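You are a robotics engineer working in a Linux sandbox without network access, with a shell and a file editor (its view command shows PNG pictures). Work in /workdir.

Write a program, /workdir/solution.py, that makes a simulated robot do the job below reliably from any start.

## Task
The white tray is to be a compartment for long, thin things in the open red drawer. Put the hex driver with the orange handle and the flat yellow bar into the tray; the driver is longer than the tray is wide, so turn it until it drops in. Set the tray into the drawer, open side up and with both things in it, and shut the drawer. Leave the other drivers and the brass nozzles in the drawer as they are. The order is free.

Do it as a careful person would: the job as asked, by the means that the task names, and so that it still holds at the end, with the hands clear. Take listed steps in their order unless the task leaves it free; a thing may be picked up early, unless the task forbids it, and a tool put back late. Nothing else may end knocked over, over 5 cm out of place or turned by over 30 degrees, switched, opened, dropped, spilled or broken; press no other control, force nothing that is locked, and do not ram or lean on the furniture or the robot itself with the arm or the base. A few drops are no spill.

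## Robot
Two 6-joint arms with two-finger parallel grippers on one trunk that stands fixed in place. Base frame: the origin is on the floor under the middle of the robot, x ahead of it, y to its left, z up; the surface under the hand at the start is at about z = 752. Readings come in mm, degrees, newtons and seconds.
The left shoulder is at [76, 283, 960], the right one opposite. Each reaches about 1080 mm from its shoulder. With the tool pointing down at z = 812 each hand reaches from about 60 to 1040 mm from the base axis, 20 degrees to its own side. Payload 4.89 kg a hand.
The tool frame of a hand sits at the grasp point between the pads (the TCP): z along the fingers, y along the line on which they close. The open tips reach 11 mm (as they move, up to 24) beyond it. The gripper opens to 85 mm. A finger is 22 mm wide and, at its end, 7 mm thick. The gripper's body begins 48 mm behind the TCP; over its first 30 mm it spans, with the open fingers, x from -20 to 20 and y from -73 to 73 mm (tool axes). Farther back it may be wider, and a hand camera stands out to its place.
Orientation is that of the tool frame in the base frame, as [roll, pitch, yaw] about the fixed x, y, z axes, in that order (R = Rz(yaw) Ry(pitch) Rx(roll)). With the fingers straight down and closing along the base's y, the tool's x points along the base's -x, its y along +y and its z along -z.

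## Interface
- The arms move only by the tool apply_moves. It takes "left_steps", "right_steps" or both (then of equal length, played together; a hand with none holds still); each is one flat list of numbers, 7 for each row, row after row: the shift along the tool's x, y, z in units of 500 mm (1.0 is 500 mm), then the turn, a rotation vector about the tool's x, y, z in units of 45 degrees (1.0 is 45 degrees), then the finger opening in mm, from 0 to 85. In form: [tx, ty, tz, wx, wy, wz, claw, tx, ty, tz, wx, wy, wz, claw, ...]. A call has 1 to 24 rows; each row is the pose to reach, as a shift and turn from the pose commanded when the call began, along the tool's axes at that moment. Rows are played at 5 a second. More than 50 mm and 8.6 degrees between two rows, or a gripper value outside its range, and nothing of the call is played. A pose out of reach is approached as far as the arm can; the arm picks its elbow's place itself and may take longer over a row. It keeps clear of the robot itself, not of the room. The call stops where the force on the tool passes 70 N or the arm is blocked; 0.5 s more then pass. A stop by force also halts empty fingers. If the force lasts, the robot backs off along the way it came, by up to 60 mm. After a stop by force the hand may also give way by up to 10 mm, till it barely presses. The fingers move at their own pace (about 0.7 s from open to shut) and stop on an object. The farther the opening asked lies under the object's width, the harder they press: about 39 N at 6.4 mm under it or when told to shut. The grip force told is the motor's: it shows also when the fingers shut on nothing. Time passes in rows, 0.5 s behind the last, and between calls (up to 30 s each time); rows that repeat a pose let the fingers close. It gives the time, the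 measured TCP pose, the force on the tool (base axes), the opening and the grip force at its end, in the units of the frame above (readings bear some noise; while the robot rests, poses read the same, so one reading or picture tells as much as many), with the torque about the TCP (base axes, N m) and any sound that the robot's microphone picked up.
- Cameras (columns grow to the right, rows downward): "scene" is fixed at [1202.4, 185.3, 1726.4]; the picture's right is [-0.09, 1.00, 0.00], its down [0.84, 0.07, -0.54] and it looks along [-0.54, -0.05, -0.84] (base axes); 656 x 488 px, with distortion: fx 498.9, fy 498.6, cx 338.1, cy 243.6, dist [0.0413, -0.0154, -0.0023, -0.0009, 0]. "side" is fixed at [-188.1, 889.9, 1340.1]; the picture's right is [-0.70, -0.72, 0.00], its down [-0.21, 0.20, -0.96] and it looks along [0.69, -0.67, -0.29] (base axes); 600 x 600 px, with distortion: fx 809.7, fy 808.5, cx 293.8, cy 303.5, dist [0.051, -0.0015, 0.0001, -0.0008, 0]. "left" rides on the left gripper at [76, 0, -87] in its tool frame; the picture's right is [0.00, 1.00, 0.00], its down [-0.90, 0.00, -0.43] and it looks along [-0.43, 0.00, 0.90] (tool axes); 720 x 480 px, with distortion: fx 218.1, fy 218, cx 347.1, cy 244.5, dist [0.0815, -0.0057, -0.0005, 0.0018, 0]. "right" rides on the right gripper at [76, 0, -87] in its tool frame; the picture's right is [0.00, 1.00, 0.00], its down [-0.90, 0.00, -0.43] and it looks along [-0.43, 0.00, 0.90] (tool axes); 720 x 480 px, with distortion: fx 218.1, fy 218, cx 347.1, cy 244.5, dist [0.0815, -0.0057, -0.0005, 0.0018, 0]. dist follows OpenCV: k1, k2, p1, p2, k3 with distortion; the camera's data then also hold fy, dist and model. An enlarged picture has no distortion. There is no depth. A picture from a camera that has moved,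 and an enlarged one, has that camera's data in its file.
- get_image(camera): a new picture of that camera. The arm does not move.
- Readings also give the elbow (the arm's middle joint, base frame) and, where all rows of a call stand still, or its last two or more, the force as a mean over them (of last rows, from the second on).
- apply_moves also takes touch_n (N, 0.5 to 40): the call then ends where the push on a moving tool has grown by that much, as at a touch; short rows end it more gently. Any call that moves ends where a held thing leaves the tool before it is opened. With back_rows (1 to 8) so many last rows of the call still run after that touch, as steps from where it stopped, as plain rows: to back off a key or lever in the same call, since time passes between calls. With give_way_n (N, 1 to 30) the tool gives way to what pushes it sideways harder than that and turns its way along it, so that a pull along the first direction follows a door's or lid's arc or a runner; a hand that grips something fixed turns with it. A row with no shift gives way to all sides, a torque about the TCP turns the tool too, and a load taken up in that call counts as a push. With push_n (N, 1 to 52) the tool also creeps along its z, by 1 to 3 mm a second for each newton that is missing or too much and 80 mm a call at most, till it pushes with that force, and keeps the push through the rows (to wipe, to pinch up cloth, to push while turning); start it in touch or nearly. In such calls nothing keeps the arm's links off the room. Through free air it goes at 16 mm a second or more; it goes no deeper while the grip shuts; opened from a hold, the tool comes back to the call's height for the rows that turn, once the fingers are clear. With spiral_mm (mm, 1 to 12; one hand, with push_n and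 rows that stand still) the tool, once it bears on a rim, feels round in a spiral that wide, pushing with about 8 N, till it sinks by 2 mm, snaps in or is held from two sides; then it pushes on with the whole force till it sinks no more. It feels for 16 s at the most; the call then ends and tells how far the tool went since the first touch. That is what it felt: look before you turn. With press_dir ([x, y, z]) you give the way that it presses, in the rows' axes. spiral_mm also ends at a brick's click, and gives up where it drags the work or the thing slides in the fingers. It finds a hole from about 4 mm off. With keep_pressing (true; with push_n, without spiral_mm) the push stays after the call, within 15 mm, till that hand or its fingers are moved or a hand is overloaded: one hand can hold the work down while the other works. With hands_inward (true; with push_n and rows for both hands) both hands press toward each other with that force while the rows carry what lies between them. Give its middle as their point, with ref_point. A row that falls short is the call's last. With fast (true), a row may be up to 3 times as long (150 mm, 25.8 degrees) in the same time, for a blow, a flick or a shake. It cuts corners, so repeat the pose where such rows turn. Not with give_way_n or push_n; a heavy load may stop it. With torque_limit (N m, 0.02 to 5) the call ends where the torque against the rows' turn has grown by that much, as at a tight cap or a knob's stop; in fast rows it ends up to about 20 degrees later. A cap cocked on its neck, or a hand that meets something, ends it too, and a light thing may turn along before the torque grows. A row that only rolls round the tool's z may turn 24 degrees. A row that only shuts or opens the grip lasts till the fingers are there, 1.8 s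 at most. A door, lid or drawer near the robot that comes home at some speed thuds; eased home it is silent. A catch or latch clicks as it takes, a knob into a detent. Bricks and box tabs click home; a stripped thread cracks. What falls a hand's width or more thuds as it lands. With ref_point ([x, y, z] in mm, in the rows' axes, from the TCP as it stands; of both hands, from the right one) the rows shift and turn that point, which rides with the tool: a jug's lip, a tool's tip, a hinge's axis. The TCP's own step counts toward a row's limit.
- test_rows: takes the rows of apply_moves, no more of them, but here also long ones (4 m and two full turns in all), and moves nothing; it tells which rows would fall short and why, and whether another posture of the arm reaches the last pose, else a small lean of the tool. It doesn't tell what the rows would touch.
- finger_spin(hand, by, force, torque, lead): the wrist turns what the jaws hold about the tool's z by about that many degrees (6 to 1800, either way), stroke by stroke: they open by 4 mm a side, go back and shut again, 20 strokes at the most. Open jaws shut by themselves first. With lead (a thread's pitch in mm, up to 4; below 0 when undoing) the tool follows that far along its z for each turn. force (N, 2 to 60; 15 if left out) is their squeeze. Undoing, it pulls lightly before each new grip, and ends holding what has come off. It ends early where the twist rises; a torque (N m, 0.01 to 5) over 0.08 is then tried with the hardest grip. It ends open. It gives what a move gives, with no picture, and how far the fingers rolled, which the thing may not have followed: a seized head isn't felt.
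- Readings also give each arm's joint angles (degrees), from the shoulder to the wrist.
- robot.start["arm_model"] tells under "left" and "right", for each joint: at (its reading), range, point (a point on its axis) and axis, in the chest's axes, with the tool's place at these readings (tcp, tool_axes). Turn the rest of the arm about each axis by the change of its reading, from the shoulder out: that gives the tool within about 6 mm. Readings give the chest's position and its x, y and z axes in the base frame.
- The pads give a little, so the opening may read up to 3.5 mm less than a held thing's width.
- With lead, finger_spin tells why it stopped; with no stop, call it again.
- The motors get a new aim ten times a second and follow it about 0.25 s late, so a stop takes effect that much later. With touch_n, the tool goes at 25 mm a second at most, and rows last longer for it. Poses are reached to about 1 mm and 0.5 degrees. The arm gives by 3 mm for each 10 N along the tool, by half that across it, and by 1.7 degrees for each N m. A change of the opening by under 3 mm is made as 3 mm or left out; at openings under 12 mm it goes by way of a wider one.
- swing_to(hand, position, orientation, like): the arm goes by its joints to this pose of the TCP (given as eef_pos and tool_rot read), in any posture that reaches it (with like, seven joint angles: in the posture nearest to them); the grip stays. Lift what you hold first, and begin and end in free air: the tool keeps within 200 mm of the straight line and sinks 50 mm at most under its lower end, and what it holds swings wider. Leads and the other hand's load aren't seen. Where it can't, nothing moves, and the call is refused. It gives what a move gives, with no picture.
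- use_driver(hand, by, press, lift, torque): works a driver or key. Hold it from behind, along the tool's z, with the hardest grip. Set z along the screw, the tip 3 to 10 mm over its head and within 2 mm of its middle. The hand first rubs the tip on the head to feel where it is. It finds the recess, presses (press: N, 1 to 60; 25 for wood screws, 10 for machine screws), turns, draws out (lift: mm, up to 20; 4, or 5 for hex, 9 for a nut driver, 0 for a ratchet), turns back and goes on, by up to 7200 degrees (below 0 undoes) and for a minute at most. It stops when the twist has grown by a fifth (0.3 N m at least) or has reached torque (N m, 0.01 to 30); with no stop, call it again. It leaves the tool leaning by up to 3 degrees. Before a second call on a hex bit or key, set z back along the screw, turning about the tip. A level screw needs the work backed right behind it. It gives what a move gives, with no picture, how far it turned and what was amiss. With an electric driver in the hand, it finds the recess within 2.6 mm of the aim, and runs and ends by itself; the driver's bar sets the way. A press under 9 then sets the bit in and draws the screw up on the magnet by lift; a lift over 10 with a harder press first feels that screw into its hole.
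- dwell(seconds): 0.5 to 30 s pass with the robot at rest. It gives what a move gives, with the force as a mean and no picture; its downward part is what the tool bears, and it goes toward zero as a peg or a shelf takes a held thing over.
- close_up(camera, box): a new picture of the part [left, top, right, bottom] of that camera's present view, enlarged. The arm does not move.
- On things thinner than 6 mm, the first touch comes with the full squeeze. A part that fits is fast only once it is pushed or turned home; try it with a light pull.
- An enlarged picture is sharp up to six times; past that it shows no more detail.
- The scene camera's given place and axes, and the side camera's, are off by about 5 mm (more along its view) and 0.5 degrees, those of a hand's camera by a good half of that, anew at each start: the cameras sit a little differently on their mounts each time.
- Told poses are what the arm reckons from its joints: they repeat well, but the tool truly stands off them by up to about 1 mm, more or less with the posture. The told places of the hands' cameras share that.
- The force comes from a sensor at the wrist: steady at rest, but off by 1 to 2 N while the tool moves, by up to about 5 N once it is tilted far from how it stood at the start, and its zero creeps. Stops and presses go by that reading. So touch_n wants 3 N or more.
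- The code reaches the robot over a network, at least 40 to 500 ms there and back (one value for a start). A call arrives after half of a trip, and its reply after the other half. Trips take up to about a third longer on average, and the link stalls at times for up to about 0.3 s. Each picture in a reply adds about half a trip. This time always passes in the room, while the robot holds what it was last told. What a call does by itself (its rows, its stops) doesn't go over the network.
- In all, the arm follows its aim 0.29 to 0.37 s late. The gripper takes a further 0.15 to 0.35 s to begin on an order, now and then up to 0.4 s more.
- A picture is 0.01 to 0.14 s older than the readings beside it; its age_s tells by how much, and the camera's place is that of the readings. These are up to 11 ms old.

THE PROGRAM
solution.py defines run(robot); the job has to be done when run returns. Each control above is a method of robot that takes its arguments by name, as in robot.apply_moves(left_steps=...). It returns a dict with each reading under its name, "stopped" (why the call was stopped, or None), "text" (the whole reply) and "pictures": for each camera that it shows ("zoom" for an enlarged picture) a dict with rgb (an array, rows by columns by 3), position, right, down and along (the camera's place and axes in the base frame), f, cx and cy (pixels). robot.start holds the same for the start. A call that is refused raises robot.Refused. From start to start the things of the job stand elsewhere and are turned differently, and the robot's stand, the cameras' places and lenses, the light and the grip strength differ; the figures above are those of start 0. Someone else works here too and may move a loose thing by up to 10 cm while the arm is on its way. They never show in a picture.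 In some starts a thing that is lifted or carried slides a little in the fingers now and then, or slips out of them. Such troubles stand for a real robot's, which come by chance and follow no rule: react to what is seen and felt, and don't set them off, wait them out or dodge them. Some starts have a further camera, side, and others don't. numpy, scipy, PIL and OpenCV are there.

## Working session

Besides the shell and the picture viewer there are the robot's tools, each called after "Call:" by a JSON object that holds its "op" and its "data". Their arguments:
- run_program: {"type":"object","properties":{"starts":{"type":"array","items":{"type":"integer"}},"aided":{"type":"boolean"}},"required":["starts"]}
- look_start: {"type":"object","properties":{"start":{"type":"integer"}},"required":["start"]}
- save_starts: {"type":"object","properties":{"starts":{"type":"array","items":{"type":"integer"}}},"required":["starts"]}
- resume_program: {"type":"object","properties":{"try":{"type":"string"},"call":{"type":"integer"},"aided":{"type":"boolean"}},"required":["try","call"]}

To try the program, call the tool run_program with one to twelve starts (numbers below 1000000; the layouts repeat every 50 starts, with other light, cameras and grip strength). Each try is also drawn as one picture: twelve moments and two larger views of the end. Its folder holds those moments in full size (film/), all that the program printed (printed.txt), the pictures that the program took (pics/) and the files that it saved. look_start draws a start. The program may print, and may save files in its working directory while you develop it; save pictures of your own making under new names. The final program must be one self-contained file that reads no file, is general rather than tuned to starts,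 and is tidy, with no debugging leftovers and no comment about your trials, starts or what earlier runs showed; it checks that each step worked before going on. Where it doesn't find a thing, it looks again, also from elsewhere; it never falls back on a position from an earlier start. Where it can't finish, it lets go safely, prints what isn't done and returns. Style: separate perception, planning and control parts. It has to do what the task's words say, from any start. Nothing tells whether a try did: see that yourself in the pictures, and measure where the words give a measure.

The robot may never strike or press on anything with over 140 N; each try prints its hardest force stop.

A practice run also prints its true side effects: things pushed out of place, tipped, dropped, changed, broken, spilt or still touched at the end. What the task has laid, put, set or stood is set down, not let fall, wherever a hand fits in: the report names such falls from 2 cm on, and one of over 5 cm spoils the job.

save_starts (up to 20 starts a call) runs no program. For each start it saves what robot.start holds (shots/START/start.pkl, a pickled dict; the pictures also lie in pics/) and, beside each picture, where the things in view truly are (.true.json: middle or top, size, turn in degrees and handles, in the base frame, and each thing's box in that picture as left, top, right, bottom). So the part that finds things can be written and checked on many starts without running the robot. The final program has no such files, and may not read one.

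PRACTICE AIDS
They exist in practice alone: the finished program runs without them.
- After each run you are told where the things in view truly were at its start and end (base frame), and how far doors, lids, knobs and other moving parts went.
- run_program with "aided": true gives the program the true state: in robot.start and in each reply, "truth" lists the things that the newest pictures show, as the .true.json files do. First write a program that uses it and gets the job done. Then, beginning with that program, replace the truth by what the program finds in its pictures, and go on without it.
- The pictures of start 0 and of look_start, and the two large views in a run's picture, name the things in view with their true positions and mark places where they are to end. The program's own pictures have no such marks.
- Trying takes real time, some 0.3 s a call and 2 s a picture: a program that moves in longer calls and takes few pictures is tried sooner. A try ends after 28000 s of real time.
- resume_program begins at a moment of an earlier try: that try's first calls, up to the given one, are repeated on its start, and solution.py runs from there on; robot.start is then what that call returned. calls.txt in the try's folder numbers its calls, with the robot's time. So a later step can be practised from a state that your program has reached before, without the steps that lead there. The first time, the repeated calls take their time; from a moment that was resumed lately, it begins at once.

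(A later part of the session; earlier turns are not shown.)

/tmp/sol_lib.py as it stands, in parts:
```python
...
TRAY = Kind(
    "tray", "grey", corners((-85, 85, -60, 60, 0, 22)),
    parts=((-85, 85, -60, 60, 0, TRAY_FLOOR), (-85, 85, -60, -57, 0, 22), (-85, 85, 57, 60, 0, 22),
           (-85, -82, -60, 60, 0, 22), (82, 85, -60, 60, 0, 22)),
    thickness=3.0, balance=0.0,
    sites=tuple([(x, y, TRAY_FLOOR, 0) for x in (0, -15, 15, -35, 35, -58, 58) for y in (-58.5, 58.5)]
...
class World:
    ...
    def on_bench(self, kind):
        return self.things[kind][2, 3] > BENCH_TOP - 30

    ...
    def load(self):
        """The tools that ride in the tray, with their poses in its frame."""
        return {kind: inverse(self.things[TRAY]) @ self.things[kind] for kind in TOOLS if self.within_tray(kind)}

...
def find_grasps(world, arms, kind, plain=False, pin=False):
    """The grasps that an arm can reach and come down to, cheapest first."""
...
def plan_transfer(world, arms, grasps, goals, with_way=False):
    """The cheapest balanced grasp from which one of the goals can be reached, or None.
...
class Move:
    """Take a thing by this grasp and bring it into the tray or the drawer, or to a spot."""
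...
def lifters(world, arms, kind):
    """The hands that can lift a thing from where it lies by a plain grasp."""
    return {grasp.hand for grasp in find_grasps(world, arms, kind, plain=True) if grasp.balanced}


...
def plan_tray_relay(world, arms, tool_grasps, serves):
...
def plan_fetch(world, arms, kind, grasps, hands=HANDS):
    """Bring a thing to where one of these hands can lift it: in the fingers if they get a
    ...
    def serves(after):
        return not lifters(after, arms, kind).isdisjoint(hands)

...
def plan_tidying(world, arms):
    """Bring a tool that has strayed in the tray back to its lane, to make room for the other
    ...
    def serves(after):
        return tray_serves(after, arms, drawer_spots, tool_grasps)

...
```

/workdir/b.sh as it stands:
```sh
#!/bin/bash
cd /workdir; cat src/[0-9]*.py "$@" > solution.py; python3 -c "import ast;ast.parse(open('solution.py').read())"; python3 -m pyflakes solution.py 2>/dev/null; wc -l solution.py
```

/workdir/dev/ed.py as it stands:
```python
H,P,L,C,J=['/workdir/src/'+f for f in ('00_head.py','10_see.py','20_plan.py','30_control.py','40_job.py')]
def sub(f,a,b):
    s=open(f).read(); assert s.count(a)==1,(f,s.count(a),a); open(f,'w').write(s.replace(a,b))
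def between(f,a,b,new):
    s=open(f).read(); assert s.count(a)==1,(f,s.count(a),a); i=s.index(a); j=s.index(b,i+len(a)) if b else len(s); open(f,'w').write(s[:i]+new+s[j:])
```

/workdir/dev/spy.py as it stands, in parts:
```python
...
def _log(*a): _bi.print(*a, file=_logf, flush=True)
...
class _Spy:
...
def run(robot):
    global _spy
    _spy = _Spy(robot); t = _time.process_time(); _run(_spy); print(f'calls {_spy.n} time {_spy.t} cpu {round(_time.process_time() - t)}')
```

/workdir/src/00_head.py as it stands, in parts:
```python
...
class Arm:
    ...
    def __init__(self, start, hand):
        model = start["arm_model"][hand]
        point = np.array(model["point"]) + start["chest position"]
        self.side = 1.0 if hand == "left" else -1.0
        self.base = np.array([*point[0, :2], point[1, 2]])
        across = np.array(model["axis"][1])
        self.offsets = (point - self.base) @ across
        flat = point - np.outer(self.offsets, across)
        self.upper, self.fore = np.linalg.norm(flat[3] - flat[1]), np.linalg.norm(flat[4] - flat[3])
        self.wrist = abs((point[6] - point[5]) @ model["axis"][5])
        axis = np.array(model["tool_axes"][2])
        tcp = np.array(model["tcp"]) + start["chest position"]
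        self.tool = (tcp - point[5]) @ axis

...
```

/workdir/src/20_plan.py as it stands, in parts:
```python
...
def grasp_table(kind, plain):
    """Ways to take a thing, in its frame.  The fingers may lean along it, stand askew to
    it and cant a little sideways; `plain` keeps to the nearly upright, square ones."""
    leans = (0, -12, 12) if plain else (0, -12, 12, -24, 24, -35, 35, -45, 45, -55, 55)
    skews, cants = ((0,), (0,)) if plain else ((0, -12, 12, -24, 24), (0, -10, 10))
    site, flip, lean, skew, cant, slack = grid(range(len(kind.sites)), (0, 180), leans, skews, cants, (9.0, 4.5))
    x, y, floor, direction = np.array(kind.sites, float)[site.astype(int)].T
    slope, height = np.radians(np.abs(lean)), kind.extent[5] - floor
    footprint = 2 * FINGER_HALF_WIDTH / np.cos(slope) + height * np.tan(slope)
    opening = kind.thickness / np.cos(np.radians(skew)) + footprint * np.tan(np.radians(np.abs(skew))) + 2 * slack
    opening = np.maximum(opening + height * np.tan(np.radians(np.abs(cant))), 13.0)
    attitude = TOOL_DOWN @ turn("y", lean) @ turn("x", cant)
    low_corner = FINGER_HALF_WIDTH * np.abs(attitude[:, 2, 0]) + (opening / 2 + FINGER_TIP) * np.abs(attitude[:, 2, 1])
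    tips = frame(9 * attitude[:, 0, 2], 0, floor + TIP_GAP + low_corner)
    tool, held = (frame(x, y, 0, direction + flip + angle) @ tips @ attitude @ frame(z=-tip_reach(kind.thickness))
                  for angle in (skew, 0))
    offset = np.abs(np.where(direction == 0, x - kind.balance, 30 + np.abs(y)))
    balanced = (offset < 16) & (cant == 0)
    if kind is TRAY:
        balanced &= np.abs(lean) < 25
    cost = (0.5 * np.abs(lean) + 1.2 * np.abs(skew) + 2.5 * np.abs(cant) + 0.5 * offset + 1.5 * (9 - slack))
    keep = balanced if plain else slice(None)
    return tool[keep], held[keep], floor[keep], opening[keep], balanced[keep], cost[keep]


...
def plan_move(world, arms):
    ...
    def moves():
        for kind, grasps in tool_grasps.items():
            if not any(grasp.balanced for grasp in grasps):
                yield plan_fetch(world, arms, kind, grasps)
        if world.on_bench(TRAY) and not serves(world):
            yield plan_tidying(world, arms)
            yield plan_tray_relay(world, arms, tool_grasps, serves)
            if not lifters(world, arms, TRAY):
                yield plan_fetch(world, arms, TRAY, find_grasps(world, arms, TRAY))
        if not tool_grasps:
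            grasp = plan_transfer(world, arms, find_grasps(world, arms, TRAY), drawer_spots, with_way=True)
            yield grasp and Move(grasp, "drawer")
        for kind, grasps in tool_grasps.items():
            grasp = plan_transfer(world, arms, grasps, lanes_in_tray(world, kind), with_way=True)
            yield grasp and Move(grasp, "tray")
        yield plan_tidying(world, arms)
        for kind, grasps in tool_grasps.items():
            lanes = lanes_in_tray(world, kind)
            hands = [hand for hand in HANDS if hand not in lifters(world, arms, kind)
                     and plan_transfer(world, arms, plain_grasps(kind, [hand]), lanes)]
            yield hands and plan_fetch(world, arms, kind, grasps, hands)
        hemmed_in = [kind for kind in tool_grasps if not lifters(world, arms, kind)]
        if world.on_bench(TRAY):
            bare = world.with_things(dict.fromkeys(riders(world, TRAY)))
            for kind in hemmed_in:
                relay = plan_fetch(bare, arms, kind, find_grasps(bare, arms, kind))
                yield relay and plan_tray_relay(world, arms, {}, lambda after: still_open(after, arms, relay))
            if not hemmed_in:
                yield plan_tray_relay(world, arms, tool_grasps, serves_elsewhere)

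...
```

View /workdir/v/a.png

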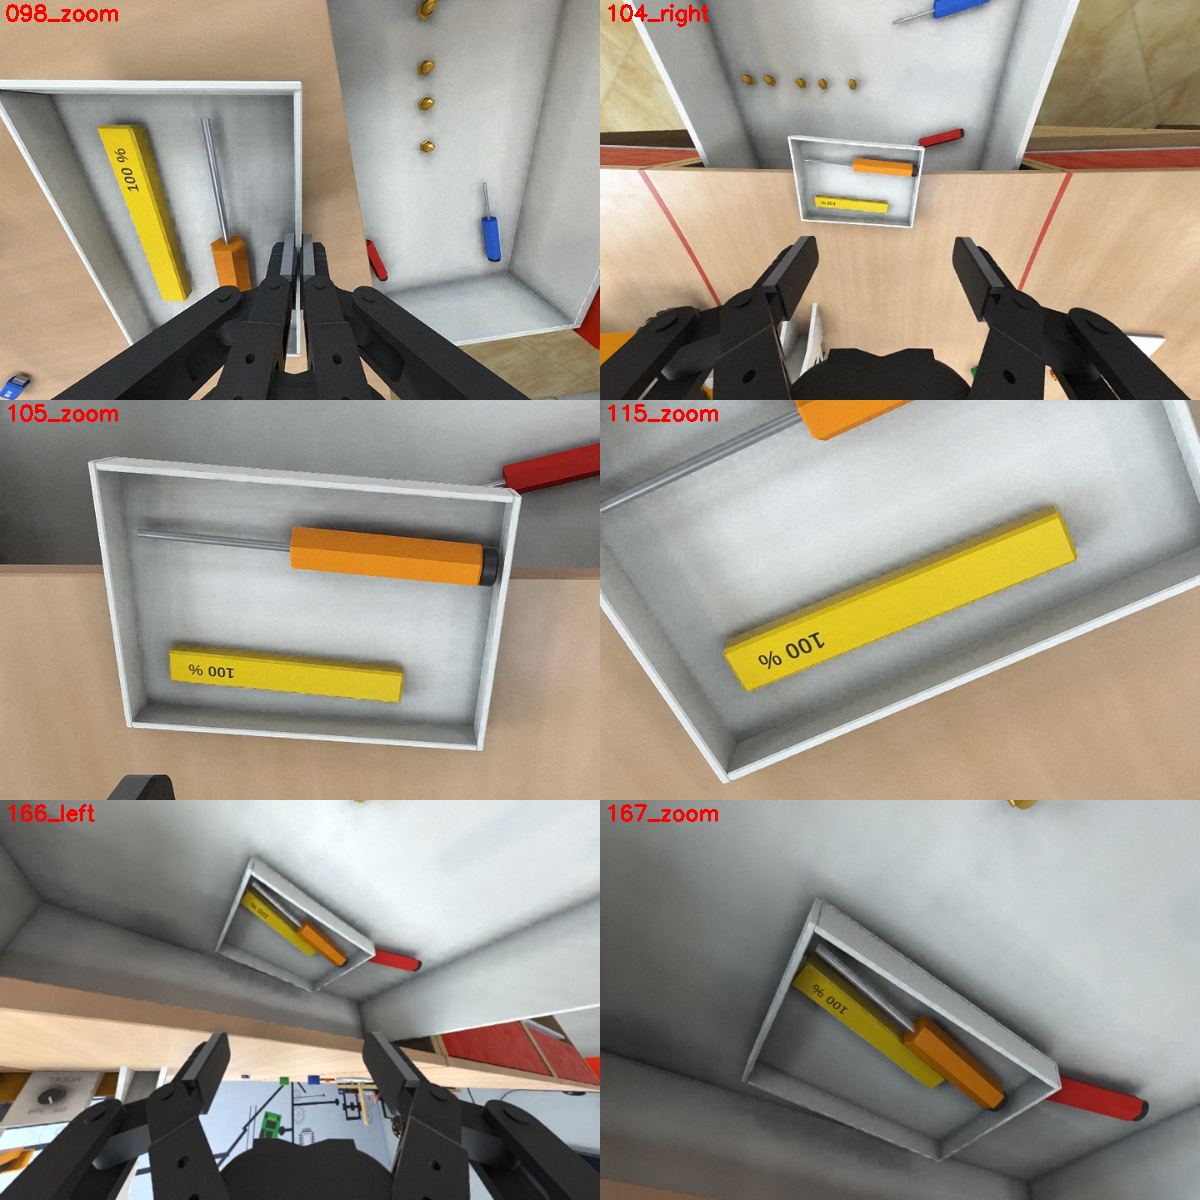

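Call:
{"op": "run_program", "data": {"starts": [3812], "aided": true}}

```text
start 3812: the program ran to its end; ended at 195 s after 81 calls; force stops 0; side effects: none; picture: runs/030_start3812/film.png
truly, at the start (base frame, mm): hex driver middle [849.0, 193.0, 910.0], turned -64.0 degrees; white sorting tray top [1011.0, 71.0, 903.0], turned 75.0 degrees; test bar middle [803.0, -222.0, 905.0], turned -95.0 degrees; sorting tray middle [1011.0, 71.0, 911.0], turned 75.0 degrees; inside of the third island drawer top [644.0, 17.0, 752.0], turned -90.0 degrees; third island drawer middle [586.0, 17.0, 784.0], slid to 300.0 (shut 0.0, open 312.0); hex driver middle [506.0, 137.0, 762.0], turned -78.0 degrees; hex driver middle [697.0, 132.0, 762.0], turned -77.0 degrees; brass nozzle middle [598.0, -193.0, 762.0], turned -77.0 degrees; brass nozzle middle [597.0, -157.0, 762.0], turned -104.0 degrees; brass nozzle middle [598.0, -10.0, 762.0], turned -97.0 degrees
truly, at the end (base frame, mm): hex driver middle [882.0, 111.0, 765.0], turned -78.0 degrees; test bar middle [930.0, 106.0, 760.0], turned -78.0 degrees; sorting tray middle [902.0, 115.0, 763.0], turned 103.0 degrees; third island drawer middle [886.0, 17.0, 784.0], slid to -0.0 (shut 0.0, open 312.0)
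truly, parts that move: third island drawer slides from 0 (shut) to 312 (open) mm: 300 at the start, -0 to 300 on the way, -0 at the end; white printer model dial turns from 0 (shut) to 60 (open) degrees: -0 at the start, -0 to -0 on the way, -0 at the end; white printer gantry slides from -100 (shut) to 10 (open) mm: -0 at the start, -0 to -0 on the way, -0 at the end; white printer print head slides from -90 (shut) to 90 (open) mm: 0 at the start, 0 to 0 on the way, 0 at the end; fourth island drawer slides from 0 (shut) to 312 (open) mm: 0 at the start, 0 to 0 on the way, 0 at the end; white printer home button slides from 0 (shut) to 3 (open) mm: -0 at the start, -0 to -0 on the way, -0 at the end; third pull-out board slides from 0 (shut) to 300 (open) mm: 0 at the start, 0 to 0 on the way, 0 at the end; white printer bed carriage slides from -50 (shut) to 30 (open) mm: -0 at the start, -0 to -0 on the way, -0 at the end
Done: both things lie in the tray, the tray is in the drawer, and the drawer is shut.
calls 81 time 194.6 cpu 24
```

```bash
cd /workdir; python - <<'E'
s=open('dev/spy.py').read()
s=s.replace("""    _spy = _Spy(robot); t""","""    if 'arm_model' not in robot.start or len(robot.start.get('pictures', ())) < 3:
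        _log('resumed', list(robot.start))
        st = robot.start
        if 'arm_model' not in st: st['arm_model'] = _ARM_MODEL
        st['pictures'] = {}
        for c in ('scene', 'right', 'left', 'side'):
            try: st['pictures'][c] = robot.get_image(camera=c)['pictures'][c]
            except robot.Refused: pass
    _spy = _Spy(robot); t""")
import pickle,json
m=pickle.load(open('shots/12/start.pkl','rb'))['arm_model']
s+="_ARM_MODEL = "+json.dumps(m)+"\n"
open('dev/spy.py','w').write(s)
E
./b.sh dev/spy.py
```

```text
2114 solution.py
```

Call:
{"op": "resume_program", "data": {"try": "029_start3812", "call": 80, "aided": true}}

```text
start 3812: the program crashed; ended at 169 s after 0 calls; force stops 0; side effects: none; picture: runs/031_start3812/film.png
truly, at the start (base frame, mm): hex driver middle [849.0, 193.0, 910.0], turned -64.0 degrees; white sorting tray top [1011.0, 71.0, 903.0], turned 75.0 degrees; test bar middle [803.0, -222.0, 905.0], turned -95.0 degrees; sorting tray middle [1011.0, 71.0, 911.0], turned 75.0 degrees; inside of the third island drawer top [644.0, 17.0, 752.0], turned -90.0 degrees; third island drawer middle [586.0, 17.0, 784.0], slid to 300.0 (shut 0.0, open 312.0); hex driver middle [506.0, 137.0, 762.0], turned -78.0 degrees; hex driver middle [697.0, 132.0, 762.0], turned -77.0 degrees; brass nozzle middle [598.0, -193.0, 762.0], turned -77.0 degrees; brass nozzle middle [597.0, -157.0, 762.0], turned -104.0 degrees; brass nozzle middle [598.0, -10.0, 762.0], turned -97.0 degrees
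truly, at the end (base frame, mm): hex driver middle [709.0, 21.0, 913.0], turned -95.0 degrees; white sorting tray top [739.0, 16.0, 903.0], turned 86.0 degrees; test bar middle [770.0, 2.0, 908.0], turned -96.0 degrees; sorting tray middle [739.0, 16.0, 911.0], turned 86.0 degrees; inside of the third island drawer top [644.0, 17.0, 752.0], turned -90.0 degrees; third island drawer middle [586.0, 17.0, 784.0], slid to 300.0 (shut 0.0, open 312.0); hex driver middle [697.0, 132.0, 762.0], turned -77.0 degrees; brass nozzle middle [598.0, -10.0, 762.0], turned -97.0 degrees; brass nozzle middle [599.0, -64.0, 762.0], turned -76.0 degrees; brass nozzle middle [598.0, -103.0, 762.0], turned -84.0 degrees; hex driver middle [506.0, 137.0, 762.0], turned -78.0 degrees; brass nozzle middle [597.0, -157.0, 762.0], turned -104.0 degrees; brass nozzle middle [598.0, -193.0, 762.0], turned -77.0 degrees
truly, parts that move: third island drawer slides from 0 (shut) to 312 (open) mm: 300 at the start, 300 to 300 on the way, 300 at the end; white printer model dial turns from 0 (shut) to 60 (open) degrees: -0 at the start, -0 to -0 on the way, -0 at the end; white printer gantry slides from -100 (shut) to 10 (open) mm: -0 at the start, -0 to -0 on the way, -0 at the end; fourth island drawer slides from 0 (shut) to 312 (open) mm: 0 at the start, 0 to 0 on the way, 0 at the end; white printer home button slides from 0 (shut) to 3 (open) mm: -0 at the start, -0 to -0 on the way, -0 at the end; third pull-out board slides from 0 (shut) to 300 (open) mm: 0 at the start, 0 to 0 on the way, 0 at the end; second island drawer slides from 0 (shut) to 312 (open) mm: 0 at the start, 0 to 0 on the way, 0 at the end; white printer bed carriage slides from -50 (shut) to 30 (open) mm: -0 at the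 start, -0 to -0 on the way, -0 at the end
Traceback (most recent call last):
  File "solution.py", line 2114, in <module>
    _ARM_MODEL = {"left": {"at": [17.96, -4.66, 0.0, 85.43, 80.78, 89.98, 17.98], "range": [[-170.0, 170.0], [-95.0, 112.0], [0.0, 0.0], [2.0, 164.0], [-66.0, 273.0], [-170.0, 170.0], [-175.0, 175.0]], "point": [[60.0, 420.0, 0.0], [17.4, 288.7, 0.0], [17.4, 288.7, 0.0], [25.0, 424.0, 423.6], [393.0, 304.7, 486.5], [353.9, 183.9, 486.5], [449.0, 153.0, 386.5]], "axis": [[0.0, 0.0, -1.0], [0.3084, 0.9513, 0.0], [0.0, 0.0, 0.0], [0.3084, 0.9513, 0.0], [-0.3084, -0.9513, 0.0], [0.9513, -0.3084, 0.0002], [-0.0001, 0.0003, 1.0]], "slides": [false, false, false, false, false, false, false], "tcp": [449.0, 152.9, 244.5], "tool_axes": [[-1.0, -0.0003, -0.0001], [-0.0003, 1.0, -0.0003], [0.0001, -0.0003, -1.0]]}, "right": {"at": [6.49, 3.94, 0.0, 87.55, 91.5, 90.0, 6.5], "range": [[-170.0, 170.0], [-95.0, 112.0], [0.0, 0.0], [2.0, 164.0], [-66.0, 273.0], [-170.0, 170.0], [-175.0, 175.0]], "point": [[60.0, -420.0, 0.0], [44.4, -282.9, 0.0], [44.4, -282.9, 0.0], [88.2, -409.7, 424.0], [477.6, -365.5, 413.8], [463.2, -239.3, 413.8], [562.6, -228.0, 313.8]], "axis": [[0.0, 0.0, 1.0], [-0.113, 0.9936, 0.0], [0.0, 0.0, 0.0], [-0.113, 0.9936, 0.0], [0.113, -0.9936, 0.0], [-0.9936, -0.113, -0.0001], [0.0001, 0.0, -1.0]], "slides": [false, false, false, false, false, false, false], "tcp": [562.6, -228.0, 171.7], "tool_axes": [[-1.0, 0.0002, -0.0001], [0.0002, 1.0, 0.0], [0.0001, 0.0, -1.0]]}}
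                                                                                                                                                                                                                                                                                                                                                                                                                                                                                                                                                              ^^^^^
NameError: name 'false' is not defined. Did you mean: 'False'?
```

```bash
cd /workdir/dev; export PYTHONPATH=.:$PYTHONPATH; sed -i '/^_ARM_MODEL/s/false/False/g' spy.py
cat > /tmp/e4.py <<'E'
from ed import *
sub(L,"""    offset = np.abs(np.where(direction == 0, x - kind.balance, 30 + np.abs(y)))
    balanced = (offset < 16) & (cant == 0)
    if kind is TRAY:
        balanced &= np.abs(lean) < 25
    cost = (0.5 * np.abs(lean) + 1.2 * np.abs(skew) + 2.5 * np.abs(cant) + 0.5 * offset + 1.5 * (9 - slack))
    keep = balanced if plain else slice(None)
""","""    offset = np.abs(np.where(direction == 0, x - kind.balance, y))
    balanced = (cant == 0) & ((offset < 36) & (np.abs(lean) < 36) if kind is TRAY else offset < 16)
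    cost = 0.5 * np.abs(lean) + 1.2 * np.abs(skew) + 2.5 * np.abs(cant) + 0.5 * offset + 1.5 * (9 - slack)
    central = (direction == 0) & (offset < 16)
    cost += 25 * (kind is TRAY) * ~central
    keep = central if plain else slice(None)
""")
sub(L,"""        if world.on_bench(TRAY) and not serves(world):
            yield plan_tidying(world, arms)
            yield plan_tray_relay(world, arms, tool_grasps, serves)
            if not lifters(world, arms, TRAY):
                yield plan_fetch(world, arms, TRAY, find_grasps(world, arms, TRAY))
        if not tool_grasps:
            grasp = plan_transfer(world, arms, find_grasps(world, arms, TRAY), drawer_spots, with_way=True)
            yield grasp and Move(grasp, "drawer")
""","""        if not tool_grasps:
            grasp = plan_transfer(world, arms, find_grasps(world, arms, TRAY), drawer_spots, with_way=True)
            yield grasp and Move(grasp, "drawer")
        if world.on_bench(TRAY) and not serves(world):
            yield plan_tidying(world, arms)
            yield plan_tray_relay(world, arms, tool_grasps, serves)
            if not lifters(world, arms, TRAY):
                yield plan_fetch(world, arms, TRAY, find_grasps(world, arms, TRAY))
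""")
E
python /tmp/e4.py; cd ..; ./b.sh dev/spy.py
```

```text
2114 solution.py
```

Call:
{"op": "resume_program", "data": {"try": "029_start3812", "call": 80, "aided": true}}

```text
start 3812: the program ran to its end; ended at 283 s after 45 calls; force stops 0; side effects: none; picture: runs/032_start3812/film.png
truly, at the start (base frame, mm): hex driver middle [849.0, 193.0, 910.0], turned -64.0 degrees; white sorting tray top [1011.0, 71.0, 903.0], turned 75.0 degrees; test bar middle [803.0, -222.0, 905.0], turned -95.0 degrees; sorting tray middle [1011.0, 71.0, 911.0], turned 75.0 degrees; inside of the third island drawer top [644.0, 17.0, 752.0], turned -90.0 degrees; third island drawer middle [586.0, 17.0, 784.0], slid to 300.0 (shut 0.0, open 312.0); hex driver middle [506.0, 137.0, 762.0], turned -78.0 degrees; hex driver middle [697.0, 132.0, 762.0], turned -77.0 degrees; brass nozzle middle [598.0, -193.0, 762.0], turned -77.0 degrees; brass nozzle middle [597.0, -157.0, 762.0], turned -104.0 degrees; brass nozzle middle [598.0, -10.0, 762.0], turned -97.0 degrees
truly, at the end (base frame, mm): hex driver middle [870.0, 137.0, 765.0], turned -79.0 degrees; test bar middle [934.0, 137.0, 760.0], turned -80.0 degrees; sorting tray middle [900.0, 140.0, 763.0], turned 102.0 degrees; third island drawer middle [886.0, 17.0, 784.0], slid to -0.0 (shut 0.0, open 312.0)
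truly, parts that move: third island drawer slides from 0 (shut) to 312 (open) mm: 300 at the start, -0 to 300 on the way, -0 at the end; white printer gantry slides from -100 (shut) to 10 (open) mm: -0 at the start, -0 to -0 on the way, -0 at the end; white printer bed carriage slides from -50 (shut) to 30 (open) mm: -0 at the start, -0 to -0 on the way, -0 at the end; white printer model dial turns from 0 (shut) to 60 (open) degrees: -0 at the start, -0 to -0 on the way, -0 at the end; third pull-out board slides from 0 (shut) to 300 (open) mm: 0 at the start, 0 to 0 on the way, 0 at the end
Done: both things lie in the tray, the tray is in the drawer, and the drawer is shut.
calls 41 time 282.7 cpu 16
```

```bash
cd /workdir/runs; cut -c1-190 032*/log.txt | grep -v 'shift\|drawer (\|bench \['
```

```text
resumed ['stopped', 'text', 'time_s', 'left_eef_pos', 'left_tool_rot', 'left_contact_force', 'left_ft_torque', 'left_finger_gap', 'left_gripper_force', 'left_joint angles', 'left_elbow', 'ri
   contents [(79, 123, -78, 77, 10), (269, 118, -77, 77, 10), (320, 20, -90, 77, 10), (171, -24, 179, 6, 5), (172, -77, 89, 6, 5), (171, -115, 89, 6, 6), (169, -169, 89, 6, 6), (171, -206, 8
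   #5 search tray [740.3  15.3 911. ] yaw 85.8 tilt 0.0  ERR [-0.6 -1.3  0. ] yaw -0.2 tt 0 sc 0.99 sh 1.00
   #6 settle tray [739.6  15.  911. ] yaw 85.9 tilt 0.0  ERR [-1.  -0.7  0. ] yaw -0.1 tt 0 sc 1.00 sh 1.00
   #6 search driver [710.5  21.9 913. ] yaw -95.5 tilt 0.0  ERR [-1.1  1.4  0. ] yaw -0.5 tt 46 sc 0.89 sh 1.00
   #7 settle driver [709.9  20.5 913. ] yaw -95.5 tilt 0.0  ERR [0.5 1.  0. ] yaw -0.5 tt 46 sc 0.90 sh 1.00
   #7 search bar [771.3   2.1 908. ] yaw 84.0 tilt 0.0  ERR [ 0.3 -1.3  0. ] yaw -0.0 tt 0 sc 0.95 sh 1.00
   #8 settle bar [770.2   1.4 908. ] yaw 84.1 tilt 0.0  ERR [-0.6 -0.2  0. ] yaw 0.1 tt 0 sc 1.00 sh 1.00
   #12 search tray [739.1  14.7 911. ] yaw 85.4 tilt 0.0  ERR [-1.3 -0.2  0. ] yaw -0.6 tt 0 sc 1.00 sh 1.00
   #13 settle tray [739.5  14.4 911. ] yaw 85.5 tilt 0.0  ERR [-1.6 -0.6  0. ] yaw -0.5 tt 0 sc 1.00 sh 1.00
   #13 search driver [709.8  20.2 913. ] yaw -96.0 tilt 0.0  ERR [0.7 0.9 0. ] yaw -1.0 tt 46 sc 0.93 sh 1.00
   #14 settle driver [709.7  18.1 913. ] yaw -95.8 tilt 0.0  ERR [2.8 1.  0. ] yaw -0.8 tt 46 sc 0.81 sh 1.00
   #14 search bar [770.3   2.1 908. ] yaw 83.7 tilt 0.0  ERR [ 0.1 -0.3  0. ] yaw -0.3 tt 0 sc 1.00 sh 1.00
   #15 settle bar [769.8   1.9 908. ] yaw 83.6 tilt 0.0  ERR [-0.1  0.2  0. ] yaw -0.4 tt 0 sc 1.00 sh 1.00
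   clutter [(484, 562, 28, 28), (364, 511, 70, 41), (432, 363, 21, 17), (360, 302, 22, 16)]
MOVE #15 t201.6 right tray -> drawer tilt 0 skew 0 cant 0 at [-84.   0.] open 21 bal 1 cost 30
   #18 settle tray [740.6  15.2 911. ] yaw 85.6 tilt 0.0  ERR [-0.7 -1.6  0. ] yaw -0.4 tt 0 sc 1.00 sh 0.91
   #18 settle driver [711.   20.5 913. ] yaw -95.9 tilt 0.0  ERR [0.3 2.  0. ] yaw -0.9 tt 46 sc 0.95 sh 1.00
   #18 settle bar [772.4   2.1 908. ] yaw 83.6 tilt 0.0  ERR [ 0.4 -2.4  0. ] yaw -0.4 tt 0 sc 1.00 sh 0.80
   #23 in hand tray [740.3  15.2 945.9] yaw 85.5 tilt 0.8  ERR [-0.7 -1.3 -0.1] yaw -0.5 tt 1 moved [-0.3  0.  -0.5]
   #25 in hand tray [601.7 141.6 799.2] yaw 101.2 tilt 0.6  ERR [ 0.3 -1.8 -0.8] yaw -0.8 tt 0 moved [ 0.2  0.4 -0.5]
   #27 t233.5 right [619.2, 58.8, 780.4] F [0.9, 0.3, 0.5] gap 2.9 ['stopped in row 3 (right hand): TOUCH']
   #27 lower True [ 0.7 -0.1 -0.8]
   #30 settle tray [601.7 140.3 763. ] yaw 101.8 tilt 0.0  ERR [-0.1 -1.7  0. ] yaw -0.2 tt 0 sc 1.00 sh 0.91
   #30 settle driver [571.8 137.2 765. ] yaw -79.6 tilt 0.0  ERR [0.2 1.8 0. ] yaw -0.6 tt 46 sc 0.94 sh 1.00
   #30 settle bar [635.6 136.6 760. ] yaw 99.7 tilt 0.0  ERR [-0.7 -1.5  0. ] yaw -0.3 tt 0 sc 1.00 sh 0.84
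   #39 t276.1 left [708.7, 12.7, 864.5] F [-3.2, 1.1, -0.4] gap 0.0 ['stopped in row 6 (left hand): TOUCH']
Done: both things lie in the tray, the tray is in the drawer, and the drawer is shut.
calls 41 time 282.7 cpu 16
```

```bash
cd /workdir; ls; ls src dev runs | head -120; wc -l src/*; cat b.sh
```

```text
b.sh
dev
pics
runs
shots
solution.py
src
start0
summ.py
v
dev:
chk.py
core0.py
dbg.py
drop.py
drop2.py
e1.py
e2.py
e3.py
e4.py
e40.py
e41.py
e42.py
e43.py
e44.py
e45.py
e46.py
e47.py
ed.py
final_v1.py
final_v2.py
fuzz.py
rp.py
sim.py
spy.py
stray.py
t1.py
t10.py
t11.py
t12.py
t13.py
t14.py
t15.py
t16.py
t17.py
t18.py
t2.py
t3.py
t30.py
t31.py
t32.py
t33.py
t34.py
t35.py
t36.py
t37.py
t38.py
t39.py
t4.py
t40.py
t41.py
t42.py
t43.py
t44.py
t45.py
t46.py
t47.py
t48.py
t5.py
t6.py
t7.py
t8.py
t9.py
tile.py
unused.py
util.py
x23.py
xhead.py

runs:
003_start0
004_start0
005_start0
006_start0
007_start0
008_start0
008_start1
008_start2
009_start0
009_start1
009_start2
010_start0
010_start1
010_start2
010_start3
010_start4
010_start5
010_start7
010_start8
011_start10
011_start11
011_start12
011_start13
011_start14
011_start15
011_start16
011_start17
011_start18
011_start19
012_start26
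012_start6
012_start9
013_start20
013_start21
013_start22
013_start23
013_start24
013_start25
013_start26
013_start9
014_start23
015_start27
015_start28
015_start29
016_start125
016_start156
016_start159
016_start173
016_start224
016_start77
   353 src/00_head.py
   528 src/10_see.py
   622 src/20_plan.py
    70 src/30_control.py
   439 src/40_job.py
  2012 total
#!/bin/bash
cd /workdir; cat src/[0-9]*.py "$@" > solution.py; python3 -c "import ast;ast.parse(open('solution.py').read())"; python3 -m pyflakes solution.py 2>/dev/null; wc -l solution.py
```

```bash
cd /workdir; cat src/00_head.py
```

```text
"""Put the orange hex driver and the yellow bar into the white tray, set the tray
into the open red drawer, and shut the drawer.

The parts are, in this order: shapes, perception, planning, control, and the job,
which ties them together.  Lengths are in mm, angles in degrees, forces in N.
A pose is a 4 x 4 matrix, in the base frame unless its name says otherwise.
"""
import heapq
import itertools
from dataclasses import dataclass, field, replace

import cv2
import numpy as np
from scipy.spatial import ConvexHull
from scipy.spatial.transform import Rotation

HANDS = ("left", "right")


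class Setback(Exception):
    """A step did not work out; the job looks again and goes on from what it sees."""


class Stuck(Exception):
    """The job cannot be brought any further."""


# ======================================================================================
# Shapes
# ======================================================================================

def turn(axis, degrees):
    """Poses that only turn about the x, y or z axis; the angle may be an array."""
    angle = np.radians(np.asarray(degrees, float))
    i, j = {"x": (1, 2), "y": (2, 0), "z": (0, 1)}[axis]
    pose = np.tile(np.eye(4), angle.shape + (1, 1))
    pose[..., i, i] = pose[..., j, j] = np.cos(angle)
    pose[..., j, i] = np.sin(angle)
    pose[..., i, j] = -np.sin(angle)
    return pose


def frame(x=0.0, y=0.0, z=0.0, yaw=0.0):
    """Level poses; the arguments may be arrays."""
    x, y, z, yaw = np.broadcast_arrays(x, y, z, yaw)
    pose = turn("z", yaw)
    pose[..., :3, 3] = np.stack([x, y, z], -1)
    return pose


def inverse(pose):
    return np.linalg.inv(pose)


def transform(pose, points):
    """Points given in the frame of one or many poses, in the outer frame."""
    return np.asarray(points, float) @ np.swapaxes(pose[..., :3, :3], -1, -2) + pose[..., None, :3, 3]


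def wrap(degrees, period=360.0):
    return (degrees + period / 2) % period - period / 2


def yaw_of(pose):
    return np.degrees(np.arctan2(-pose[..., 0, 1], pose[..., 1, 1]))


def tilt_of(pose):
    return np.degrees(np.arccos(np.clip(pose[..., 2, 2], -1, 1)))


def levelled(pose, z):
    return frame(pose[0, 3], pose[1, 3], z, yaw_of(pose))


def distance(a, b):
    return np.linalg.norm(a[..., :3, 3] - b[..., :3, 3], axis=-1)


def angle_between(a, b):
    trace = np.sum(a[..., :3, :3] * b[..., :3, :3], axis=(-1, -2))
    return np.degrees(np.arccos(np.clip((trace - 1) / 2, -1, 1)))


def grid(*axes):
    """All combinations of the values, as one flat array for each axis."""
    return [a.ravel().astype(float) for a in np.meshgrid(*axes, indexing="ij")]


def corners(box):
    """A box is (x from, x to, y from, y to, z from, z to)."""
    return np.array(list(itertools.product(box[0:2], box[2:4], box[4:6])), float)


def grown(box, margin):
    return np.add(box, [-margin, margin] * (len(box) // 2))


def inside(points, box):
    """Whether points lie in a box, or over it if it has no heights."""
    points = points[..., :len(box) // 2]
    return np.all((points > box[::2]) & (points < box[1::2]), -1)


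@dataclass(frozen=True, eq=False)
class Kind:
    """A thing of the job, in its own frame: x along it, the origin under its middle."""
    name: str
    colour: str
    outline: np.ndarray   # corners of the convex part that has this colour
    parts: tuple          # boxes that make it up
    thickness: float      # between the pads
    balance: float        # x of its centre of mass
    sites: tuple          # where to take it: x, y, the floor under the tips, direction

    @property
    def extent(self):
        points = np.concatenate([corners(part) for part in self.parts])
        return np.stack([points.min(0), points.max(0)], 1).ravel()

    @property
    def underside(self):
        return np.concatenate([np.stack(grid(np.arange(box[0], box[1] + 1, 2), np.linspace(*box[2:4], 7), box[4]), 1)
                               for box in self.parts])


TRAY_FLOOR = 3.0
TRAY_INSIDE = (82.0, 57.0)
TRAY = Kind(
    "tray", "grey", corners((-85, 85, -60, 60, 0, 22)),
    parts=((-85, 85, -60, 60, 0, TRAY_FLOOR), (-85, 85, -60, -57, 0, 22), (-85, 85, 57, 60, 0, 22),
           (-85, -82, -60, 60, 0, 22), (82, 85, -60, 60, 0, 22)),
    thickness=3.0, balance=0.0,
    sites=tuple([(x, y, TRAY_FLOOR, 0) for x in (0, -15, 15, -35, 35, -58, 58) for y in (-58.5, 58.5)]
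                + [(x, y, TRAY_FLOOR, 90) for y in (0, -33, 33) for x in (-83.5, 83.5)]))
DRIVER = Kind(
    "driver", "orange",
    np.array([(x, side * y, z) for x in (-71, 10) for side in (-1, 1) for y, z in ((5, 1.3), (10, 10), (5, 18.7))]),
    parts=((-77, 11, -10, 10, 0, 20), (11, 77, -2, 2, 8, 12)),
    thickness=19.0, balance=-24.0,
    sites=tuple((x, 0, 0, 0) for x in (-24, -36, -12, -56, -2)))
OTHER_WAY = frame(2 * DRIVER.outline[:, 0].mean(), yaw=180)   # the driver end for end, its handle in place
BAR = Kind(
    "bar", "yellow", corners((-55, 55, -8, 8, 0, 10)),
    parts=((-55, 55, -8, 8, 0, 10),),
    thickness=16.0, balance=0.0,
    sites=tuple((x, 0, 0, 0) for x in (0, -14, 14, -30, 30, -43, 43)))
TOOLS = (DRIVER, BAR)

# The bench's frame: on the floor under its front edge, abreast of the drawer's middle,
# with x into the bench.  The printer is part of the bench.
BENCH_TOP = 900.0
BENCH_SLAB = (0, 900, -1000, 1500, 876, BENCH_TOP)
BENCH_BODY = ((2, 900, -1000, -262, 0, 876), (2, 900, 262, 1500, 0, 876))
WORK_AREA = (0, 660, -560, 660)
CLUTTER_HEIGHT = 30.0
PRINTER = (
    (352, 450, -169, -105, 900, 1380),   # near tower
    (272, 304, -169, -105, 900, 925),    # its front foot, in steps
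    (304, 329, -169, -105, 900, 965),
    (329, 352, -169, -105, 900, 1060),
    (450, 472, -169, -105, 900, 1025),   # its rear foot
    (472, 492, -169, -105, 900, 985),
    (492, 506, -169, -105, 900, 948),
    (506, 518, -169, -105, 900, 922),
    (342, 445, -700, -129, 1195, 1300),  # gantry
    (352, 445, -700, -169, 900, 1380),   # frame
    (222, 304, -462, -322, 965, 1026),   # bin under the bed
    (222, 354, -334, -309, 935, 1005),   # cable chain
    (245, 354, -334, -309, 912, 935),
    (294, 555, -507, -279, 1005, 1062),  # bed
    (309, 525, -462, -317, 900, 1005),
    (334, 425, -272, -203, 900, 975),    # dial
    (262, 525, -707, -557, 900, 1030))   # control panel

# The drawer's frame: on the floor under the middle of its front's outer face, x into it.
DRAWER_FLOOR = 752.0
DRAWER_SHUT = 2.0   # x of this frame in the bench's, with the drawer home
DRAWER_INSIDE = (25, 407, -246, 246)
DRAWER_FRONT = (0, 16, -269, 269, 720, 874)
DRAWER_BOX = ((16, 25, -256, 256, 742, 853), (16, 417, -256, -246, 742, 853),
              (16, 417, 246, 256, 742, 853), (16, 417, -256, 256, 742, DRAWER_FLOOR))
FRONT = Kind("drawer", "red", corners((0, 16, -269, 269, 853, 874)), (DRAWER_FRONT,), 16.0, 0.0, sites=())

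# The robot.
TRUNK = ((-160, 160, -545, 545, 0, 800), (-35, 35, -35, 35, 800, 1900))
TOOL_DOWN = np.diag([-1.0, 1.0, -1.0, 1.0])
FINGER_HALF_WIDTH = 11.0
FINGER_TIP = 7.0   # thickness
WIDE_OPEN = 85.0


def tip_reach(opening):
    """How far the finger tips stand beyond the TCP; they move on an arc."""
    return np.sqrt(57.0 ** 2 - ((np.asarray(opening, float) - 11) / 2) ** 2) - 32.7


class Arm:
    """Closed-form kinematics of an arm with its elbow up, from the robot's own model."""
    ROLL_LIMIT = 169.0
    SWING_LIMIT = 72.0   # across the front, toward the other arm
    RADII = np.array([54, 54, 54, 56, 56, 56, 60, 56, 56, 58, 62, 74, 74, 66], float)   # from wrist to shoulder

    def __init__(self, start, hand):
        model = start["arm_model"][hand]
        point = np.array(model["point"]) + start["chest position"]
        self.side = 1.0 if hand == "left" else -1.0
        self.base = np.array([*point[0, :2], point[1, 2]])
        across = np.array(model["axis"][1])
        self.offsets = (point - self.base) @ across
        flat = point - np.outer(self.offsets, across)
        self.upper, self.fore = np.linalg.norm(flat[3] - flat[1]), np.linalg.norm(flat[4] - flat[3])
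        self.wrist = abs((point[6] - point[5]) @ model["axis"][5])
        axis = np.array(model["tool_axes"][2])
        tcp = np.array(model["tcp"]) + start["chest position"]
        self.tool = (tcp - point[5]) @ axis

    def solve(self, poses):
        """For tool poses: how much is to spare before a joint's end or the stretched arm
        (in degrees; below 0 is out of reach), the wrist's roll, and points along the arm."""
        x, z = poses[:, :3, 0], poses[:, :3, 2]
        hub = poses[:, :3, 3] - self.tool * z
        d = hub - self.base
        out = np.sqrt(np.maximum(d[:, 0] ** 2 + d[:, 1] ** 2 - self.offsets[6] ** 2, 1.0))
        heading = np.arctan2(d[:, 1], d[:, 0]) - np.arctan2(self.offsets[6], out)
        u = np.stack([np.cos(heading), np.sin(heading), 0 * heading], 1)
        v = np.stack([-u[:, 1], u[:, 0], u[:, 2]], 1)
        link = np.cross(z, v)
        link /= np.maximum(np.linalg.norm(link, axis=1, keepdims=True), 1e-6)
        ahead, up = out - self.wrist * np.sum(link * u, 1), d[:, 2] - self.wrist * link[:, 2]
        bend = (ahead ** 2 + up ** 2 - self.upper ** 2 - self.fore ** 2) / (2 * self.upper * self.fore)
        elbow = np.arccos(np.clip(bend, -1, 1))
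        shoulder = np.arctan2(ahead, up) - np.arctan2(self.fore * np.sin(elbow), self.upper + self.fore * np.cos(elbow))
        pitch = np.degrees(shoulder + elbow + np.arctan2(link[:, 2], np.sum(link * u, 1)))
        roll = np.degrees(np.arctan2(np.sum(x * np.cross(z, link), 1), -np.sum(x * link, 1)))
        sideways = np.degrees(np.arcsin(np.abs(np.sum(z * v, 1)).clip(0, 1)))
        spare = np.min([np.degrees(elbow) - 13, 155 - np.degrees(elbow), 100 - np.degrees(shoulder),
                        np.degrees(shoulder) + 60, 60 - sideways, pitch + 55, 260 - pitch,
                        (self.ROLL_LIMIT - np.abs(roll)) * 2, (ahead - 120) / 4,
                        self.SWING_LIMIT + self.side * np.degrees(heading)], 0)
        joint = self.base + self.upper * (np.sin(shoulder)[:, None] * u + np.cos(shoulder)[:, None] * [0, 0, 1])
        inner = hub - self.wrist * link
        outer = inner + (self.offsets[4] - self.offsets[6]) * v
        joint_out = joint + self.offsets[3] * v
        points = [hub, hub - 25 * z, (hub + inner) / 2, inner, inner - 25 * link, (inner + outer) / 2, outer,
                  *(outer + (joint_out - outer) * share for share in (0.2, 0.4, 0.6, 0.8)),
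                  joint_out, joint + self.offsets[1] * v, self.base + 1.2 * self.offsets[1] * v]
        return spare, roll, np.stack(points, 1)


def hand_spheres(opening):
    """Spheres that cover the hand at each opening: centres in the tool's frame, and radii."""
    half, tip = opening / 2, tip_reach(opening)
    knuckle, elbow = (half + 18, tip - 44), (56 + opening * 0.17, -62 - opening * 0.28)
    side = [(x, half + 3.5, tip - 3.5, 3.5) for x in (-7.5, 0, 7.5)]
    side += [(x, half + 7, tip - up, 7.0) for x in (-5, 5) for up in (12, 21, 30)]
    side += [(x, half + 7, tip - 42, 8.0) for x in (-7, 7)]
    for share, x in itertools.product((0.0, 0.33, 0.66, 1.0), (-10, 10)):
        y, z = (a + (b - a) * share for a, b in zip(knuckle, elbow))
        side.append((x * (0.6 + 0.4 * share), y, z, 10.0 + share))
    side += [(x, half * share + 12, (tip + 28) * share - 70, 11.0) for x in (-9, 9) for share in (0.35, 0.7)]
    side.append((0, 24, -78, 23.0))
    body = [(0, 0, -64, 23.0), (-42, 0, -100, 31.0), (81, 0, -97, 27.0), (55, 0, -112, 16.0)]
    body += [(0, 0, z, 45.0) for z in (-118, -145, -172, -200)]
    spheres = side + [(x, -y, z, r) for x, y, z, r in side] + body
    centres = np.stack([np.stack(np.broadcast_arrays(x, y, z, opening)[:3], -1) for x, y, z, _ in spheres], -2)
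    return centres, np.array([sphere[3] for sphere in spheres])


@dataclass
class World:
    """What has been seen so far."""
    bench: np.ndarray = None
    drawer: np.ndarray = None
    things: dict = field(default_factory=dict)     # Kind -> pose
    clutter: list = field(default_factory=list)    # (pose, box) of other things on the bench
    contents: list = field(default_factory=list)   # (pose, box) of other things in the drawer
    misses: list = field(default_factory=list)     # tool poses from which taking a thing has failed

    def with_things(self, changes):
        """A copy in which things stand elsewhere, or (None) are taken away."""
        things = {kind: pose for kind, pose in {**self.things, **changes}.items() if pose is not None}
        return replace(self, things=things)

    def shift(self, kind, pose):
        """Note where a thing is now.  What lay in the tray has gone along with it."""
        if kind is TRAY and TRAY in self.things:
            pose = min(pose, pose @ turn("z", 180), key=lambda way: angle_between(way, self.things[TRAY]))
            self.things.update({tool: pose @ local for tool, local in self.load().items()})
        self.things[kind] = pose

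    def on_bench(self, kind):
        return self.things[kind][2, 3] > BENCH_TOP - 30

    def ground_under(self, pose):
        """The point under a pose, level with the bench or else with the drawer's floor.
        What lies in the tray may be some way out over the bench's edge."""
        over_bench = (inverse(self.bench) @ pose)[0, 3] > -TRAY_INSIDE[1] and pose[2, 3] > BENCH_TOP - 30
        return np.append(pose[:2, 3], BENCH_TOP if over_bench else DRAWER_FLOOR)

    def over_tray(self, pose):
        if TRAY not in self.things:
            return False
        return bool(np.all(np.abs((inverse(self.things[TRAY]) @ pose)[:3, 3]) < (*TRAY_INSIDE, 60)))

    def wall_gaps(self, kind, pose):
        """How far the points of a tool keep from the tray's walls; below 0 they are not between them."""
        points = transform(inverse(self.things[TRAY]) @ pose, kind.underside)
        return np.min(TRAY_INSIDE - np.abs(points[:, :2]), 1)

    def meets_wall(self, kind, pose):
        """Whether a tool that lay flat at this pose would clearly cut through a wall of the tray."""
        if kind is TRAY or TRAY not in self.things or abs((pose - self.things[TRAY])[2, 3]) > 60:
            return False
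        gaps = self.wall_gaps(kind, pose)
        return gaps.max() > 2 and gaps.min() < -2.5

    def resting(self, kind, pose):
        """The pose in which a tool lies at this spot, on whatever is under it or just beside that."""
        under, ground = kind.underside, self.ground_under(pose)[2]
        points, heights = transform(pose, under), np.full(len(under), ground)
        props = [(place, box) for other, place in self.things.items() if other is not kind for box in other.parts]
        for place, box in props + self.contents:
            over = inside(transform(inverse(place), points), grown(box[:4], 1.5)) & (abs(place[2, 3] - ground) < 10)
            heights[over] = np.maximum(heights[over], place[2, 3] + box[5])
        pitches = turn("y", np.arange(-30, 31))
        lifts = (heights - transform(pitches, under - [kind.balance, 0, 0])[..., 2]).max(1)
        return levelled(pose @ frame(kind.balance), lifts.min()) @ pitches[np.argmin(lifts)] @ frame(-kind.balance)

    def within_tray(self, kind):
        """Whether the tool lies between the tray's walls, and on its floor."""
        if kind not in self.things or TRAY not in self.things:
            return False
        pose = inverse(self.things[TRAY]) @ self.things[kind]
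        return bool(self.wall_gaps(kind, self.things[kind]).min() > -4 and tilt_of(pose) < 2.8
                    and abs(pose[2, 3] - TRAY_FLOOR) < 7)

    def loose_tools(self):
        return [kind for kind in TOOLS if not self.within_tray(kind)]

    def load(self):
        """The tools that ride in the tray, with their poses in its frame."""
        return {kind: inverse(self.things[TRAY]) @ self.things[kind] for kind in TOOLS if self.within_tray(kind)}

    def tray_stowed(self):
        """Whether the tray stands level on the drawer's floor."""
        pose = self.things[TRAY]
        return bool(abs(pose[2, 3] - DRAWER_FLOOR) < 6 and tilt_of(pose) < 3)

    def drawer_gap(self):
        return DRAWER_SHUT - (inverse(self.bench) @ self.drawer)[0, 3]
```

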